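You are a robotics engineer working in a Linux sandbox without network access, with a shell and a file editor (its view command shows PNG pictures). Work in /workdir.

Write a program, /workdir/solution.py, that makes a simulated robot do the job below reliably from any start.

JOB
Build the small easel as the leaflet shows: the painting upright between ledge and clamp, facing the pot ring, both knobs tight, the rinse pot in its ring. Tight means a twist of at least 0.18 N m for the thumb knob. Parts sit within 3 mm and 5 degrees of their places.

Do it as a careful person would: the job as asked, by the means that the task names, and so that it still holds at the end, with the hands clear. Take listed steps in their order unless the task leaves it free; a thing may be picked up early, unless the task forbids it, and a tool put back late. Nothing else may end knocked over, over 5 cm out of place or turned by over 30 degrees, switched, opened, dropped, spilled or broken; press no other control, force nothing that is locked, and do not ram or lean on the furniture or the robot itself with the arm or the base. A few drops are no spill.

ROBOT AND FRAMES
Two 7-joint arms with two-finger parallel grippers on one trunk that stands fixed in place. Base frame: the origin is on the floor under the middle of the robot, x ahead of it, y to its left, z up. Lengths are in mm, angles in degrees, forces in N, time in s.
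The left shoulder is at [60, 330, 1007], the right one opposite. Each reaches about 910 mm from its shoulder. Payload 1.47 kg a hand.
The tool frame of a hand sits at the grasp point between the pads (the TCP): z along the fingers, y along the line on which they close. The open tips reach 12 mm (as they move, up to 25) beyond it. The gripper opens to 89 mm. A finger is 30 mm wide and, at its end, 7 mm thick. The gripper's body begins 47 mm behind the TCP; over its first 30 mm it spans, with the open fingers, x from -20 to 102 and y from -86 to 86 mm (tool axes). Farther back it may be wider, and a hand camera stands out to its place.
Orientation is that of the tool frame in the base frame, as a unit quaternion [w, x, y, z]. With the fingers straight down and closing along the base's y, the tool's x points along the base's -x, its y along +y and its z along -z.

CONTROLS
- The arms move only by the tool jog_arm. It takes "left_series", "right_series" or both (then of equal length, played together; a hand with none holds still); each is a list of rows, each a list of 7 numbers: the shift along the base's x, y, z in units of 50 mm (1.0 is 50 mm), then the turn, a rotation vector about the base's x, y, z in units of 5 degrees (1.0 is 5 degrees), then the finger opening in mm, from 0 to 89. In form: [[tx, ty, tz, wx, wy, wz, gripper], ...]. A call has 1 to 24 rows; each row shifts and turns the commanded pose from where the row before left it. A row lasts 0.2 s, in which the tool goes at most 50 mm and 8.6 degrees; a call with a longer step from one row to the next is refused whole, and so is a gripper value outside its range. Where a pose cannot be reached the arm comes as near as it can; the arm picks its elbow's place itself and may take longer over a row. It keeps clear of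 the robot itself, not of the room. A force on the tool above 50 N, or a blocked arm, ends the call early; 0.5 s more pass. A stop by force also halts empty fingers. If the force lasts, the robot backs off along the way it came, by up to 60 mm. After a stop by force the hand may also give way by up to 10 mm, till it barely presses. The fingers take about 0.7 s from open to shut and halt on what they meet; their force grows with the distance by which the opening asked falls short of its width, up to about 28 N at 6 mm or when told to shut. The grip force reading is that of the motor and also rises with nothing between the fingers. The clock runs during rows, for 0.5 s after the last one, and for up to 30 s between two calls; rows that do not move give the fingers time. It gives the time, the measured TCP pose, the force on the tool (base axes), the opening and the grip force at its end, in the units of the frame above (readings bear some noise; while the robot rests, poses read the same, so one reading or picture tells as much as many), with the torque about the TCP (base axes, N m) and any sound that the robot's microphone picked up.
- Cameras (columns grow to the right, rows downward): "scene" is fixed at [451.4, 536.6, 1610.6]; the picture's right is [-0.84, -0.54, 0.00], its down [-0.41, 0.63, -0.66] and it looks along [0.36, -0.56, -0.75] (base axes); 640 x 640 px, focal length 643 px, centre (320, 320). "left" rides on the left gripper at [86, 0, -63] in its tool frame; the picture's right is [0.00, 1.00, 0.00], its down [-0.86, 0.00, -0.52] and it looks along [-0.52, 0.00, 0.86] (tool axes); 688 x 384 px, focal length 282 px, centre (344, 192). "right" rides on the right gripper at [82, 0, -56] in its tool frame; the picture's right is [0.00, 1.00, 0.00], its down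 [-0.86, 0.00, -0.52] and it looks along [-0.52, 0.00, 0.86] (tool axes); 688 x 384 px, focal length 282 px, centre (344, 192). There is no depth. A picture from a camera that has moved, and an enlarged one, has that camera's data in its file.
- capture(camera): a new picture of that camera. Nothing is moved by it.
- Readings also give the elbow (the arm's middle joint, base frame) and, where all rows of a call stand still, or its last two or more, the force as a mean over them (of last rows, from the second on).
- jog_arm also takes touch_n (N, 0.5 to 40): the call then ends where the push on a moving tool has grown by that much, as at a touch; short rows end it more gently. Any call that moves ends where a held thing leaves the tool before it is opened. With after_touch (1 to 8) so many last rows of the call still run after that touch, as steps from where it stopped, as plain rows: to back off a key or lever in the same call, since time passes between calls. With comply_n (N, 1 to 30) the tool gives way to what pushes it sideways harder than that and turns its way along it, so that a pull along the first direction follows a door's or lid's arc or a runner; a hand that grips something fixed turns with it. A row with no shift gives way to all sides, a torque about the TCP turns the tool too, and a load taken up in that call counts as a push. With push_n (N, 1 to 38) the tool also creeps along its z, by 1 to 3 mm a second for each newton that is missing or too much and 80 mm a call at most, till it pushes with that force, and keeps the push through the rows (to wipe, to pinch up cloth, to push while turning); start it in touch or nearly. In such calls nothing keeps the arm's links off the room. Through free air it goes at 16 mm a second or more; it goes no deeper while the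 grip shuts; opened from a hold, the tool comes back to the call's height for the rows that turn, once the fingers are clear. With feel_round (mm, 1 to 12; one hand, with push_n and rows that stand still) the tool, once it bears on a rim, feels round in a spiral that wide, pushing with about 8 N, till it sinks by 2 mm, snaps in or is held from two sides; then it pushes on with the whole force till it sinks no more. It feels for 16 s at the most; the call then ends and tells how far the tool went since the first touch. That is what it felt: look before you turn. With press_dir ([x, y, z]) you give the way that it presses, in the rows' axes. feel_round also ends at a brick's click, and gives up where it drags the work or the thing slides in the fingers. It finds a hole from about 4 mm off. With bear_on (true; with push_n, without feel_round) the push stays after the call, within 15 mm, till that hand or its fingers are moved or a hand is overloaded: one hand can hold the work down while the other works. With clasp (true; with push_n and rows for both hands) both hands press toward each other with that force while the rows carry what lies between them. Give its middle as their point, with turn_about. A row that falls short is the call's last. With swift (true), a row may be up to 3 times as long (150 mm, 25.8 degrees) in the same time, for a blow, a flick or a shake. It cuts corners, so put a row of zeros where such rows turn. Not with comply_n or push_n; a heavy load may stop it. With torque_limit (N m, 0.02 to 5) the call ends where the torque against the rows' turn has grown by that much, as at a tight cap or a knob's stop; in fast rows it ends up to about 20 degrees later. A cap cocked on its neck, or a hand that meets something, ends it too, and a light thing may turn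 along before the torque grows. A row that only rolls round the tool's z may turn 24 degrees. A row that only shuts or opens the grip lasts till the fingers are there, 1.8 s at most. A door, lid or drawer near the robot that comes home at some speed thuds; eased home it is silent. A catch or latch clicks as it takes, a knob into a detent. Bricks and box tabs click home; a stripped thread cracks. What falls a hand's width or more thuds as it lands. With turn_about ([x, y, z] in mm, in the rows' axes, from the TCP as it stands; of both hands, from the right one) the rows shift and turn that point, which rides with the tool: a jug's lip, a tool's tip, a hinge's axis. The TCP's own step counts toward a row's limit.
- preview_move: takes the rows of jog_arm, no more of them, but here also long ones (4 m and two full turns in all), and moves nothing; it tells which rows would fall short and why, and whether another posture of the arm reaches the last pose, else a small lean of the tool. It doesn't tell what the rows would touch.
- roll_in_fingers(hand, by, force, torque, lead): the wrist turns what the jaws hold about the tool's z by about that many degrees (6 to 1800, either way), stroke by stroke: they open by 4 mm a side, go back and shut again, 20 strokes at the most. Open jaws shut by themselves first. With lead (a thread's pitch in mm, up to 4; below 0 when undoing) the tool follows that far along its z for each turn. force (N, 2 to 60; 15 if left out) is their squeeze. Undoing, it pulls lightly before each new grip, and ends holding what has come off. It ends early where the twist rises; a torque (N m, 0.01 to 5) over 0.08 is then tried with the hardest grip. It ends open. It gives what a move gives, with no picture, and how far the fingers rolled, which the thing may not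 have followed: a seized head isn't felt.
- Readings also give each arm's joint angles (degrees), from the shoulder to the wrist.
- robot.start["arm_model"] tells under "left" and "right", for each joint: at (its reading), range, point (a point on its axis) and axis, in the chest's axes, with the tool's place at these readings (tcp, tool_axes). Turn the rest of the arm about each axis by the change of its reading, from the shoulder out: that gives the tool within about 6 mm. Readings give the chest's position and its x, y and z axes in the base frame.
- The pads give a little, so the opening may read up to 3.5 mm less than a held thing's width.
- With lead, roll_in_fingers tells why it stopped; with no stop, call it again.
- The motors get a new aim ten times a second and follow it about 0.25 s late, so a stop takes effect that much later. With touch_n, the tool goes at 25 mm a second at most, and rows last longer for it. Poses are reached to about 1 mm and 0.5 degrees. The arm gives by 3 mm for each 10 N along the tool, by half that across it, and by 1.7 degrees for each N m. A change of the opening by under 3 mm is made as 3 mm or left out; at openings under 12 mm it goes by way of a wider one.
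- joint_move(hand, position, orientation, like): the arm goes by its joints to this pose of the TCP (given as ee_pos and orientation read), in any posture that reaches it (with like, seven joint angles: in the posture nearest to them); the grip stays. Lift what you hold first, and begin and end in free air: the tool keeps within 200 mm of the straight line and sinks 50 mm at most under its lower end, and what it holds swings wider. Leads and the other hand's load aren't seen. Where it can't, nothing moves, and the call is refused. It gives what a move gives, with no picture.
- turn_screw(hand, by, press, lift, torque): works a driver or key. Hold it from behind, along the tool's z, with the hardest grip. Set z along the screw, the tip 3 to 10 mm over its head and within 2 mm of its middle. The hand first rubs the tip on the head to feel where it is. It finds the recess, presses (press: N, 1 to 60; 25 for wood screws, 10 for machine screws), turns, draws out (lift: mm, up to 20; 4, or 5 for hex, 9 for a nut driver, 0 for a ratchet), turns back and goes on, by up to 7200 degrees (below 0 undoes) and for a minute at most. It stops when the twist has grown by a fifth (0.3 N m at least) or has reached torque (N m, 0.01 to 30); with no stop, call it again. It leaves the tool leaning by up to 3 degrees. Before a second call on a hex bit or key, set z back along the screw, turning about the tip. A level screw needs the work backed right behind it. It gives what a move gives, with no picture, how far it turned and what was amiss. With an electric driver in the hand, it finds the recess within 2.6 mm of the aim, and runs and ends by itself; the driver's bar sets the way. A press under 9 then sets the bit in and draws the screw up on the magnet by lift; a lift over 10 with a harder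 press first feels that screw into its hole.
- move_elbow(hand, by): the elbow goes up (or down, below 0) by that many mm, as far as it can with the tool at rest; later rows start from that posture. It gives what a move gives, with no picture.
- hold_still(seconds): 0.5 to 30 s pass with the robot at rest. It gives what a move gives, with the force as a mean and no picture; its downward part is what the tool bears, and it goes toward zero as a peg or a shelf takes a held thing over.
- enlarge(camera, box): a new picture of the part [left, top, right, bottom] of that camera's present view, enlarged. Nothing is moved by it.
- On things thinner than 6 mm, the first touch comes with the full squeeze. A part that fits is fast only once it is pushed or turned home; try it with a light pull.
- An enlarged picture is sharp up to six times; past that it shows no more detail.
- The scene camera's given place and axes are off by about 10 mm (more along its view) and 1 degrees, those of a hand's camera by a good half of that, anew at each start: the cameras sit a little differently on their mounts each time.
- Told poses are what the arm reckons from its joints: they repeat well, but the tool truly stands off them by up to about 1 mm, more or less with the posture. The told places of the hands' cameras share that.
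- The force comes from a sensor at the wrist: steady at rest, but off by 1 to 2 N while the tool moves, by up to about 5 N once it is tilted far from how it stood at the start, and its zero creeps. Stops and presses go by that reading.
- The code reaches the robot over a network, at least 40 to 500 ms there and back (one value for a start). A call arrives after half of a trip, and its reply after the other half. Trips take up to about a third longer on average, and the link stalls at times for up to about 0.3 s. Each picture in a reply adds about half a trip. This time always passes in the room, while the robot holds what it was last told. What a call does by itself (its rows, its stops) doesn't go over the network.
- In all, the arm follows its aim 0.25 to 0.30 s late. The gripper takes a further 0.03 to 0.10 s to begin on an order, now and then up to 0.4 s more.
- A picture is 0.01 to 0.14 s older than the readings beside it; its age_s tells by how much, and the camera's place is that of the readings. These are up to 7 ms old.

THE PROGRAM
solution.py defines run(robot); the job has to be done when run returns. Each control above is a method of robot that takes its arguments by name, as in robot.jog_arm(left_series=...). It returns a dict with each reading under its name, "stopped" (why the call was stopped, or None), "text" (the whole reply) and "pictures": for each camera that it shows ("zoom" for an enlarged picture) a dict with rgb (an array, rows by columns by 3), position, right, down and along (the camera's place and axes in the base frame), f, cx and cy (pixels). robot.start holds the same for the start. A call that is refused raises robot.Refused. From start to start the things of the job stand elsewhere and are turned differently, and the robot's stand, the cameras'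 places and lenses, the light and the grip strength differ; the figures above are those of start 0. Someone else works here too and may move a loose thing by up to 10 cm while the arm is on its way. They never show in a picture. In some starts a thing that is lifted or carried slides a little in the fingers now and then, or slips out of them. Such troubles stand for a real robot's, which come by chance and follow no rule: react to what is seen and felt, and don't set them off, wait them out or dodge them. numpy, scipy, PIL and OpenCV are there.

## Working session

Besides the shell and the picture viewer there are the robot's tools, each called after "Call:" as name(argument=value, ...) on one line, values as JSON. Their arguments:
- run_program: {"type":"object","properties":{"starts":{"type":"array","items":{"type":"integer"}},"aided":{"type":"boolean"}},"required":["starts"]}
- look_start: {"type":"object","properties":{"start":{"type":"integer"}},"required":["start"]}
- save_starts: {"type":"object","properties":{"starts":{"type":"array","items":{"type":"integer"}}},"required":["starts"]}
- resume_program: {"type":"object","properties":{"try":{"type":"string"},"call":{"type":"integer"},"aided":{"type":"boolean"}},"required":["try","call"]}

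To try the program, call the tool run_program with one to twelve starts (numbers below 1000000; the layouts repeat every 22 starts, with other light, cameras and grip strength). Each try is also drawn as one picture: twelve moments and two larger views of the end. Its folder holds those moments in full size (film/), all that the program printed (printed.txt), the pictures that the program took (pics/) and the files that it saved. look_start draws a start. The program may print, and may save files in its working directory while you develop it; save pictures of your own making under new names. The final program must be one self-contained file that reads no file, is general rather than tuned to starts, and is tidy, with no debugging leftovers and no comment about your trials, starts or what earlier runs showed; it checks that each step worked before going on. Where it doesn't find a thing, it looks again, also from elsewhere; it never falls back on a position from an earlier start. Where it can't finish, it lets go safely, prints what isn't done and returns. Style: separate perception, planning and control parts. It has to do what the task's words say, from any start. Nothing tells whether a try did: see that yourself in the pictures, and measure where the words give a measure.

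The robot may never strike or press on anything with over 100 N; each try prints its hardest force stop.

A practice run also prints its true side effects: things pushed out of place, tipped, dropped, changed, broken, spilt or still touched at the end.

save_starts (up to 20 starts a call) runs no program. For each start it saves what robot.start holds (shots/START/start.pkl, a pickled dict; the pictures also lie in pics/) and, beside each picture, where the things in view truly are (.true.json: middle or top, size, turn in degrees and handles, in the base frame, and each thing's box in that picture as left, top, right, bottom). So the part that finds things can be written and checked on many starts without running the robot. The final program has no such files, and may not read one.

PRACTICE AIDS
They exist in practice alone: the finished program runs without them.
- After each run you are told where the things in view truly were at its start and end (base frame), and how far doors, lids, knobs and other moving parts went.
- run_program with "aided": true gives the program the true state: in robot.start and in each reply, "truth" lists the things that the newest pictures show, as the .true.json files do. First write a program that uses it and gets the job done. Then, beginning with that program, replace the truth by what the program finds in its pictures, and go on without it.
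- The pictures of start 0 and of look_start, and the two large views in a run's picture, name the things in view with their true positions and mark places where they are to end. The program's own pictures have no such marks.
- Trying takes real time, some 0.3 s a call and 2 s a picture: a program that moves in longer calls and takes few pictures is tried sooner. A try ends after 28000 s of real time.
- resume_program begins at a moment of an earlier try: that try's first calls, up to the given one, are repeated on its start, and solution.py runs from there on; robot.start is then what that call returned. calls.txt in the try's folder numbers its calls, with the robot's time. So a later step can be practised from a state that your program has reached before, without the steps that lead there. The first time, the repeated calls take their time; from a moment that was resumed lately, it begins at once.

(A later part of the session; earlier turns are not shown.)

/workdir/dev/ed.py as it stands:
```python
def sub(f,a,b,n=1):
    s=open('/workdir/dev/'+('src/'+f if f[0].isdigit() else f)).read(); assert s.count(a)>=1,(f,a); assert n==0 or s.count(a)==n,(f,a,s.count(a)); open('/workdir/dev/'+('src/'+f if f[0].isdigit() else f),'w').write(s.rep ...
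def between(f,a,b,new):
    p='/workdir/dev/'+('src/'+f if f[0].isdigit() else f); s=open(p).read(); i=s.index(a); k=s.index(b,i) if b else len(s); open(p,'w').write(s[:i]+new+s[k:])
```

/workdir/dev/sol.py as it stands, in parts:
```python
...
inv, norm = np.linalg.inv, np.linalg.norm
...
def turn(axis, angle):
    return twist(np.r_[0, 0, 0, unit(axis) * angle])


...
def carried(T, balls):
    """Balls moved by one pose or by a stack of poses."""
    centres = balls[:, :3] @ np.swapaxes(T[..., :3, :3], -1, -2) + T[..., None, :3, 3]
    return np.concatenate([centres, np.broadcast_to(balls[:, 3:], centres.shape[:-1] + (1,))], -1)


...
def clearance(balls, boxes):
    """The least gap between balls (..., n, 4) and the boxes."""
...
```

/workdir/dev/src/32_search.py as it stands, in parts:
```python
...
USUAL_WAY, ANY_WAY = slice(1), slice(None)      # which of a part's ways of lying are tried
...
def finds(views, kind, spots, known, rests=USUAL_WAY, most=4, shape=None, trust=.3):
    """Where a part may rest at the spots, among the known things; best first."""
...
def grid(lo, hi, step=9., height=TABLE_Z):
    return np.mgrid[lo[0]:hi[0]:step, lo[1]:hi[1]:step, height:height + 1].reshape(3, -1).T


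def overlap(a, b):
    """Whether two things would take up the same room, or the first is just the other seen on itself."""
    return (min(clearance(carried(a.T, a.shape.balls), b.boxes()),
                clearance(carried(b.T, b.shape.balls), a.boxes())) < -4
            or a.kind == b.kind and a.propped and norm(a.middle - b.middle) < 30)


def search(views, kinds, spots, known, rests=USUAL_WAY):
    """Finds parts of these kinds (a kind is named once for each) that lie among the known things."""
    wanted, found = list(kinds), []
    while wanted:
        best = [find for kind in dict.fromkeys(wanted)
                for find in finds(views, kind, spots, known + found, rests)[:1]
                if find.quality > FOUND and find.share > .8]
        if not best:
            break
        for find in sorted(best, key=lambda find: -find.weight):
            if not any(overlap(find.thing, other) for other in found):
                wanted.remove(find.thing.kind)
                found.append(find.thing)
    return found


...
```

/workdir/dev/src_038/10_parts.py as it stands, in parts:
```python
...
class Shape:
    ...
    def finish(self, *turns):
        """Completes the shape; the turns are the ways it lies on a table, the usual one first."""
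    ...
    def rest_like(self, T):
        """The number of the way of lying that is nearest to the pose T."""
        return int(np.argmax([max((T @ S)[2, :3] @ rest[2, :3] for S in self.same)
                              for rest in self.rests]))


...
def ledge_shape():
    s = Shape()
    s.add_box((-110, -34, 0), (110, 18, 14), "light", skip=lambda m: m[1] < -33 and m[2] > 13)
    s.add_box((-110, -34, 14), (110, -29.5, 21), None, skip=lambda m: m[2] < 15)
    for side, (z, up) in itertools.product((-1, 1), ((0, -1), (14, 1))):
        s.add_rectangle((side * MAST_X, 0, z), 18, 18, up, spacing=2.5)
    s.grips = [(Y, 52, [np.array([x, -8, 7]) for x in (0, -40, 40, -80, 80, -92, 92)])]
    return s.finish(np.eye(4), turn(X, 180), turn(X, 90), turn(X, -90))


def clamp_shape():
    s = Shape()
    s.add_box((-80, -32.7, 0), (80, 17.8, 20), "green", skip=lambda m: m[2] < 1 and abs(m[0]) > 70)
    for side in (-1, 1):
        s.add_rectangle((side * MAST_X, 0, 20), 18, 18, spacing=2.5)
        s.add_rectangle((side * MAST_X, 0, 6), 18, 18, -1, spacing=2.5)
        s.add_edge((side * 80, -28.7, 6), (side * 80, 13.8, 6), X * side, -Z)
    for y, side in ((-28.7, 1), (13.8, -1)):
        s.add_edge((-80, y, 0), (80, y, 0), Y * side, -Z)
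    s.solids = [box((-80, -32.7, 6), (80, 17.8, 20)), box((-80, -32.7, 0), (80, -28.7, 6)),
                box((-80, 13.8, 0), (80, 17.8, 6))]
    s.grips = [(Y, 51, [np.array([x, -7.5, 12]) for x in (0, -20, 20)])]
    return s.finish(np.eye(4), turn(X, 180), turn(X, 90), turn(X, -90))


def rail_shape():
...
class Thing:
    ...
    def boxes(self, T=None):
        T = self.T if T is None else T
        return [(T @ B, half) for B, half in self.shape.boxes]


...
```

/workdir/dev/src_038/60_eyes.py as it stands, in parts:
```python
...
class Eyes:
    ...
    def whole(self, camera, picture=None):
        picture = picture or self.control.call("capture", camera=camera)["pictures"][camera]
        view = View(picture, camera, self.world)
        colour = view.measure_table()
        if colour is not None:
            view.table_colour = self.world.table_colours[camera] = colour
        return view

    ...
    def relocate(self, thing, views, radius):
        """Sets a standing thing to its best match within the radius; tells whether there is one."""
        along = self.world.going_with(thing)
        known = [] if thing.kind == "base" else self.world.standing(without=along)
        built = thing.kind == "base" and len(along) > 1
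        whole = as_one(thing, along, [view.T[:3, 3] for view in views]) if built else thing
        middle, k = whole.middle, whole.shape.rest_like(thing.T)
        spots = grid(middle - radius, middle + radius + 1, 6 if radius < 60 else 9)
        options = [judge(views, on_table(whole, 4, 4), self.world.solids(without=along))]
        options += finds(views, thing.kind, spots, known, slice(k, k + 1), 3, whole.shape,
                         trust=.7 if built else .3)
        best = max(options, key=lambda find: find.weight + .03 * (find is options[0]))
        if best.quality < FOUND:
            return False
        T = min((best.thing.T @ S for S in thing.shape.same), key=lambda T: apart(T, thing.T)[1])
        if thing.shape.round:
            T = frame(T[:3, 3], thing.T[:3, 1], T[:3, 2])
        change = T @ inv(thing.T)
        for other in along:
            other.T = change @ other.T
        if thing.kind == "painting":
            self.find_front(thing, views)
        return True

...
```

View /tmp/a.png

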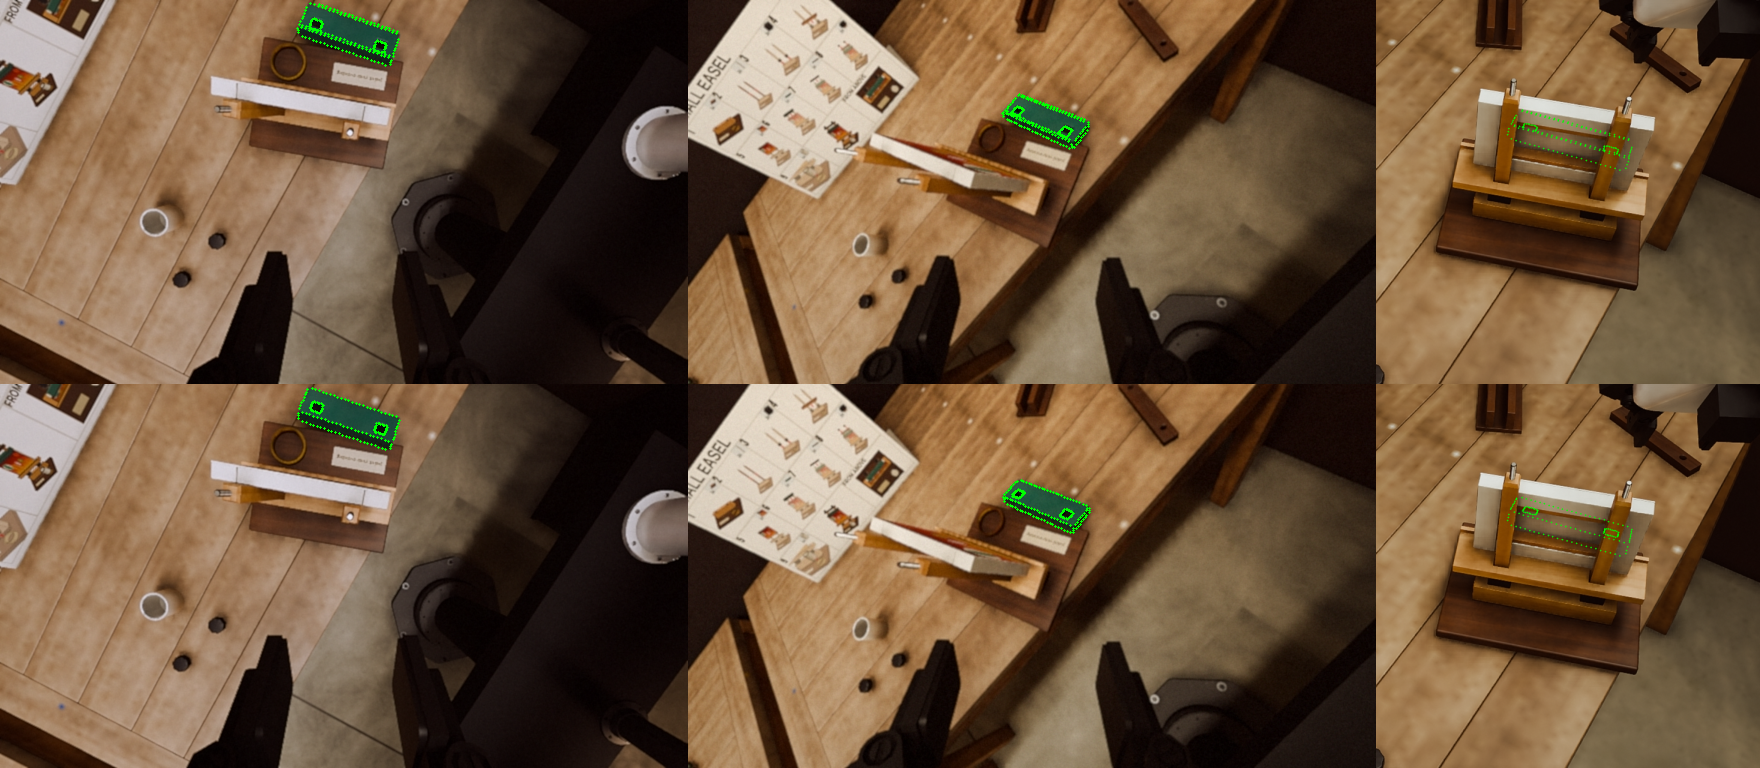

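```bash
cd /workdir/dev; export OMP_NUM_THREADS=1 OPENBLAS_NUM_THREADS=1; cat > /tmp/e.py <<'EOF'
from ed import *
between('32_search.py','def overlap(','def search(','''def overlap(a, b):
    """Whether two things would take up the same room, or the first is just the other seen on itself."""
    gap = min(clearance(carried(a.T, a.shape.balls), b.boxes()),
              clearance(carried(b.T, b.shape.balls), a.boxes()))
    if a.propped:
        return gap < -7 or a.kind == b.kind and norm(a.middle - b.middle) < 30
    return gap < -4


''')
sub('60_eyes.py','''        middle, k = whole.middle, whole.shape.rest_like(thing.T)
        spots = grid(middle - radius, middle + radius + 1, 6 if radius < 60 else 9)
''','''        rests = ANY_WAY if thing.propped or whole.shape.rest_like(thing.T) else USUAL_WAY
        spots = grid(whole.middle - radius, whole.middle + radius + 1, 6 if radius < 60 else 9)
''')
sub('60_eyes.py','''        options += finds(views, thing.kind, spots, known, slice(k, k + 1), 3, whole.shape,
                         trust=.7 if built else .3)
''','''        options += finds(views, thing.kind, spots, known, rests, 3, whole.shape, .7 if built else .3)
''')
sub('10_parts.py','''    s.grips = [(Y, 52, [np.array([x, -8, 7]) for x in (0, -40, 40, -80, 80, -92, 92)])]
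    return s.finish(np.eye(4), turn(X, 180), turn(X, 90), turn(X, -90))
''','''    s.grips = [(Y, 52, [np.array([x, -8, 7]) for x in (0, -40, 40, -80, 80, -92, 92)])]
    s.edge_grips = [(Z, 14, [np.array([x, 4, 7]) for x in (0, -25, 25)]),
                    (Z, 21, [np.array([x, -24, 10.5]) for x in (0, -25, 25)])]
    return s.finish(np.eye(4), turn(X, 180), turn(X, 90), turn(X, -90), turn(Y, 90), turn(Y, -90))
''')
sub('10_parts.py','''    s.grips = [(Y, 51, [np.array([x, -7.5, 12]) for x in (0, -20, 20)])]
    return s.finish(np.eye(4), turn(X, 180), turn(X, 90), turn(X, -90))
''','''    s.grips = [(Y, 51, [np.array([x, -7.5, 12]) for x in (0, -20, 20)])]
    s.edge_grips = [(Z, 20, [np.array([x, y, 10]) for x in (0, -20, 20) for y in (-20, 5)])]
    return s.finish(np.eye(4), turn(X, 180), turn(X, 90), turn(X, -90), turn(Y, 90), turn(Y, -90))
''')
EOF
PYTHONPATH=. python3 /tmp/e.py; sed -n 1,58p src/10_parts.py; sed -n 260,330p src/10_parts.py; cat f2.py; cat src/20_robot.py | sed -n 1,80p
```

```text
# ======================================================================================
# Part models
# ======================================================================================
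TABLE_Z = 740.
MAST_X = 55.            # the masts stand this far to either side of the easel's middle
MAST_WOOD, MAST_TIP = 239., 261.                # from a mast's foot to its shoulder and stud's tip
HEIGHTS = dict(spacer=34., ledge=60., painting=74., clamp=198., rail=239., knob=253.)   # likewise
BRIDGES = ("ledge", "clamp")                    # these slide down both masts at once
MAST_FRAME = shift(0, 23, 54) @ turn(X, -10)    # top of the socket block; z along the masts
MAST_PLAY = .9          # a mast sags back by this angle in its socket
RING = shift(70, -56, 16)                       # floor of the pot ring
RING_GRIPS = [(axis, 57, [apply(RING, (0, 0, 8))]) for axis in (X, Y)]      # to drag the base by
BLOCK_END_GRIPS = [(MAST_FRAME[:3, 1], 40, [apply(MAST_FRAME, (-72, 0, z)) for z in (-8, -13)])]
STAND_FOOT = 8.         # the painting stands this high above the table
LEAFLET_LEAN = 30.
# Lit faces against the table's colour: mean and spread of log brightness, red/green, blue/green.
PAINTS = dict(table=((-.03, 0, 0), (.22, .07, .11)), light=((.25, -.03, .04), (.13, .06, .09)),
              dark=((-.75, .27, -.2), (.33, .1, .17)), black=((-1.2, .06, .12), (.5, .11, .12)),
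              green=((-.6, -.9, .17), (.3, .28, .12)), white=((.3, -.17, .25), (.33, .08, .12)),
              red=((-1.2, 1.5, -.3), (.7, .6, .5)), linen=((-.4, -.08, .15), (.5, .1, .14)),
              brass=((0, -.05, -.4), (.5, .12, .7)))
UPRIGHT_PAINTS = ("red", "linen")       # the painting's front and back; they are seen in the shade


class Shape:
    """A rigid part in its own frame: boxes that bound it, and samples of its edges and faces.

    An edge sample is a row of: point, tangent, the normals of the two faces that meet there, and
    for the outline of a drum its signed radius. A face sample is: point, normal, paint.
    """

    def __init__(self):
        self.boxes = []         # bound the part
        self.solids = []        # lie within it, and so hide its own edges
        self.edges = np.zeros((0, 13))
        self.skin = np.zeros((0, 7))
        self.grips = []         # closing axis, width, points that the pads may be set on
        self.same = [np.eye(4)]     # turns that leave the part as it is

    @property
    def round(self):
        return len(self.same) > 8

    def add_edge(self, a, b, n1, n2, spacing=6., radius=0.):
        a, b = np.asarray(a, float), np.asarray(b, float)
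        n = int(np.clip(norm(b - a) / spacing, 2, 24))
        points = a + np.outer((np.arange(n) + 1) / (n + 1), b - a)
        rest = np.tile(np.r_[unit(b - a), unit(n1), unit(n2), radius], (n, 1))
        self.edges = np.vstack([self.edges, np.c_[points, rest]])

    def add_skin(self, points, normal, paint):
        rows = [np.r_[point, normal, list(PAINTS).index(paint)] for point in points]
        self.skin = np.vstack([self.skin, rows])

    def add_box(self, lo, hi, paint, T=np.eye(4), spacing=6., skip=lambda middle: False):
        self.boxes.append(box(lo, hi, T))
        self.solids.append(self.boxes[-1])
        ends = np.array([lo, hi], float)
    s.same = spins(16)
    return s.finish(np.eye(4), turn(X, 180), turn(X, 90))


def leaflet_shape():
    s = Shape()
    board = turn(X, -LEAFLET_LEAN)
    s.add_box((-210, 0, 0), (210, 2, 302), None, board, spacing=15, skip=lambda m: m[1] > .5)
    s.add_skin(apply(board, [(x, 0, z) for x in range(-180, 181, 45) for z in (30, 130, 230, 280)]),
               -board[:3, 1], "white")
    s.boxes.append(box((-210, 0, 70), (210, 40, 302), board))
    return s.finish()


SHAPES = dict(base=base_shape(), mast=mast_shape(), spacer=spacer_shape(), ledge=ledge_shape(),
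              painting=painting_shape(), stand=stand_shape(), clamp=clamp_shape(),
              rail=rail_shape(), knob=knob_shape(), pot=pot_shape(), leaflet=leaflet_shape())
SQUEEZED_PAINTING = painting_shape(11.)     # the canvas gives in the grip
STUD = stud_shape(Shape())
END_FOR_END = shift(z=MAST_WOOD) @ turn(X, 180)     # turns a mast round
KIT = (["clamp", "ledge", "painting"], ["mast", "mast", "rail", "pot"],
       ["spacer", "spacer", "knob", "knob"])    # from the easiest to find to the hardest


class Thing:
    """One part and where it is believed to be."""

    def __init__(self, kind, T, shape=None):
        self.kind, self.shape, self.T = kind, shape or SHAPES[kind], T
        self.place = None       # the number of its seat, once it is mounted

    @property
    def mounted(self):
        return self.place is not None

    @property
    def middle(self):
        return apply(self.T, self.shape.middle)

    @property
    def propped(self):
        """Whether it lies on other things rather than flat on the table or in its stand."""
        k = self.shape.rest_like(self.T)
        floor = TABLE_Z + STAND_FOOT * (self.kind == "painting" and k == 0)
        return self.middle[2] - apply(self.shape.rests[k], self.shape.middle)[2] > floor + 3.5

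    def boxes(self, T=None):
        T = self.T if T is None else T
        return [(T @ B, half) for B, half in self.shape.boxes]


def as_one(thing, things, eyes):
    """A thing whose shape takes in all of the things, as far as most of the eyes see them."""
    s = Shape()
    for other in things:
        T, part = inv(thing.T) @ other.T, other.shape
        edges, R = part.edges[part.edges[:, 12] == 0], T[:3, :3].T
        directions = (edges[:, 3:12].reshape(-1, 3) @ R).reshape(-1, 9)
        s.edges = np.vstack([s.edges, np.c_[apply(T, edges[:, :3]), directions, edges[:, 12]]])
        skin = np.c_[apply(T, part.skin[:, :3]), part.skin[:, 3:6] @ R, part.skin[:, 6]]
        s.skin = np.vstack([s.skin, skin])
        s.boxes += other.boxes(T)
        s.solids += [(T @ B, half) for B, half in part.solids]
    s.edges, s.skin = (
        rows[np.mean([hidden(rows[:, :3], eye, s.solids) for eye in apply(inv(thing.T), eyes)], 0) < .5]
        for rows in (s.edges, s.skin))
    return Thing(thing.kind, thing.T, s.finish())

# job logic on the kinematic fake, vision stubbed
import sys; from fake import *
import traceback,os
class Eyes0:
    def __init__(s,c,n): s.world=c.world; s.n=n
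    def survey(s):
        s.world.things=world_of(s.n).things+[Thing('leaflet',shift(865,200,740)@turn(Z,-90))]; s.world.unseen=[]; s.world.one('base').place=0
    base_lost=False
    def inspect(s,t): return []
    def __getattr__(s,k): return lambda *a,**kw: True
def main(n):
    f=Fake(n); f.roll_in_fingers=lambda **k: f.reply(stopped='twist',**{'fingers rolled':2200}); j=Job(f); j.feel_for_stud=lambda arm,seat: j.lower(arm,seat)<5; j.work_down=lambda *a:None; j.start_thread=lambda *a:True; j.eyes=Eyes0(j.control,n); out=[]
    co=j.control.close_on; rel=j.control.release
    def close_on(arm,thing,grasp): f.width[arm.name]=grasp.width; return co(arm,thing,grasp)
    def release(arm,gap): f.width[arm.name]=0; return rel(arm,gap)
    j.control.close_on=close_on; j.control.release=release
    pk=j.pick
    def pick(m):
        out.append('%s%s%s:%s%.0f'%(m.thing.kind[:3],'>' if m.seat.on_table else '','^%.0f'%np.degrees(np.arccos(unit(m.pick.poses[-1][:3,3]-m.pick.poses[-3][:3,3])[2])) if m.hook else '',m.arm.name[0],m.cost)+(str(m.seat.T[:2,3].round()) if m.seat.on_table and m.thing.kind!='base' else '')); return pk(m)
    rl=j.planner.relay
    def relay(thing,seat,*lim):
        t=time.time(); m=rl(thing,seat,*lim); out.append('[relay %s %.0fs]'%(thing.kind,time.time()-t))
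        if not m and not lim:
            P=j.planner; print('NO RELAY',n,thing.kind,thing.middle,j.world.one('base').T[:2,3],yaw_of(j.world.one('base').T[:,0]),{a.name:(len(P.options(a,thing,Seat(thing.T),P.grasps(thing))),len(P.options(a,thing,seat,P.grasps(thing)))) for a in j.world.arms.values()}); raise KeyError
        return m
    j.planner.relay=relay
    wy=j.planner.way
    def way(arm,goal):
        t=time.time(); r=wy(arm,goal)
        if r is None:
            print('NOWAY',n,arm.name,arm.held and arm.held.kind,arm.q,goal,arm.T[:3,3],arm.T[:3,2],arm.forward(goal)[0][:3,3],j.planner.room(arm,np.array([arm.q,goal])),'%.0fs'%(time.time()-t))
            pickle.dump((j.world,arm.name,goal),open(f'/tmp/noway{n}.pkl','wb'))
        return r
    j.planner.way=way
    lv=j.leave
    def leave(m,number,travel=0):
        if m.thing.kind=='knob': out.append('J7=%.0f'%(m.arm.q[6]*m.arm.sense))
        lv(m,number,travel)
        if 'adj' in os.environ: out.append('adj+' if j.planner.adjusting(m.thing,seat_for(j.world,m.thing.kind,number)) else 'ADJ-')
    j.leave=leave
    nd=j.planner.nudging
    def nudging(*a):
        r=nd(*a); out.append('n:%s%.1f'%(r[0].name[0],r[1].cost) if r else 'NUDGE-'); return r
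    j.planner.nudging=nudging
    def all_nudges():
        s=seat_for(j.world,'painting',0)
        for side in(1,-1): j.nudge(s,(side*90,0,60),-side*X,(40,55,70),0,6)
        j.nudge(s,(0,-7,100),Y,(25,40,55),2.5,2.5); j.nudge(seat_for(j.world,'clamp',0),(0,-31.7,20),Y-Z,(0,),3,4); return True
    j.look_over=all_nudges
    if 'shift' in os.environ:
        rng=np.random.default_rng(n+int(os.environ['shift'])); k=rng.integers(0,10); mt=j.mount; done=[]
        def mount(*step):
            if step==STEPS[k] and not done:
                done.append(1); b=j.world.one('base'); others=j.world.boxes(without=j.world.going_with(b))[1:]
                for _ in range(500):
                    v=heading(rng.uniform(0,360))*rng.uniform(40,100); T=moved(b.T,v)
                    if clearance(carried(T,b.shape.balls),others)>5 and T[0,3]>560: j.world.carry(b,T); out.append('SHIFT%s'%v.round()); break
            return mt(*step)
        j.mount=mount
    j.pick=pick; t=time.time()
    try: j.run()
    except KeyError: pass
    except Exception: print(traceback.format_exc()[-900:])
    print(n,j.world.one('base').T[:2,3],round(yaw_of(j.world.one('base').T[:,0])),*out,'calls',f.n,'sim %.0f real %.0f'%(f.t,time.time()-t),flush=True)
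for n in map(int,sys.argv[1:]): main(n)
# ======================================================================================
# Robot model: kinematics and the room that an arm takes up
# ======================================================================================
HANDS = ("left", "right")
OTHER = dict(left="right", right="left")
JOINT_LOW = np.array([-175, -116, -175, -3, -175, -42, -175.])
JOINT_HIGH = np.array([175, 118, 175, 181, 175, 178, 175.])
EASY_LOW = np.array([-100, -42, -90, 40, -150, -70, -150.])      # postures that are preferred
EASY_HIGH = np.array([100, 85, 90, 145, 150, 105, 150.])
LINKS = np.array([[0, 0, 0], [0, 0, 293], [52.5, 0, 0], [-77.5, 0, 342.5], [0, 0, 0],
                  [-76, 0, 97], [0, 0, 149.8]])
LINK_BALLS = np.array([     # joint, place in its frame, radius; the links bow to one side
    [1, 0, 0, 0, 70], [1, 0, 30, 100, 70], [1, 0, 0, 215, 68], [3, 0, -15, 0, 66], [3, 0, 75, 0, 54],
    [3, -25, 85, 55, 42], [3, -55, 65, 115, 42], [3, -77, -5, 105, 52], [3, -77, 10, 160, 52],
    [4, 0, 0, -135, 52], [4, 0, 50, -90, 38], [4, 0, 70, -45, 34], [4, 0, 50, 0, 50],
    [5, 0, -22, 0, 54], [5, -60, 0, 0, 52]])
TOOL_AXES = np.diag([-1., -1, 1])
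FULL_GAP = 89.


def about(axis, radians):
    """Rotation matrices about the y (1) or z (2) axis."""
    i, j = (axis + 1) % 3, (axis + 2) % 3
    R = np.zeros(np.shape(radians) + (3, 3))
    R[..., i, i] = R[..., j, j] = np.cos(radians)
    R[..., j, i] = np.sin(radians)
    R[..., i, j] = -R[..., j, i]
    R[..., axis, axis] = 1
    return R


def finger_tip(gap):
    """How far the finger tips reach beyond the TCP at this opening."""
    return np.sqrt(55. ** 2 - (gap / 2 - 9) ** 2) - 30


def finger_boxes(gap):
    tip, y = finger_tip(gap), gap / 2
    return [box((-x, side * y0, z0), (x, side * y1, z1)) for side in (-1, 1)
            for x, y0, y1, z0, z1 in ((16, y, y + 7, tip - 42, tip),
                                      (10, y + 7, y + 14, tip - 42, tip - 9),
                                      (16, y + 2, y + 24, -55, tip - 40),
                                      (8, y + 20, max(y + 44, 60), -85, tip - 50))]


class Arm:
    """One arm with its hand and camera: its model and its last known state."""

    def __init__(self, name, model, chest, lens):
        self.name = name
        self.shoulder = np.add(chest, model["point"][0])
        self.sense = np.sign(model["axis"][0][2])    # the arms are mirror images
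        self.told_lens = lens       # camera pose in the tool frame, as told
        self.lens_error = np.eye(4)
        self.joint_errors = np.zeros(7)     # how far the joints truly stand off their readings
        self.told = None            # the joint angles and the tool pose as last read
        self.q = self.T = self.force = None
        self.gap = FULL_GAP
        self.held = self.in_hand = self.held_gap = None     # a thing, its pose in the tool frame

    @property
    def lens(self):
        return self.told_lens @ self.lens_error

    def drift(self, readings):
        """The move that takes the hand from its told pose to its true one at these joint readings."""
        told, true = self.forward(np.array([readings, readings + self.joint_errors]))[0]
        return true @ inv(told)

    def stand_at(self, readings, told_pose):
        self.told = readings, told_pose
        self.q, self.T = readings + self.joint_errors, self.drift(readings) @ told_pose

    def lost_hold(self):
        """Whether the fingers have shut past the width of what they held."""
        return self.held is not None and self.gap < self.held_gap - 4

    def forward(self, q):
        """Tool poses, and the joints' points and frames, for joint angles (..., 7)."""
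        q = np.radians(q)
```

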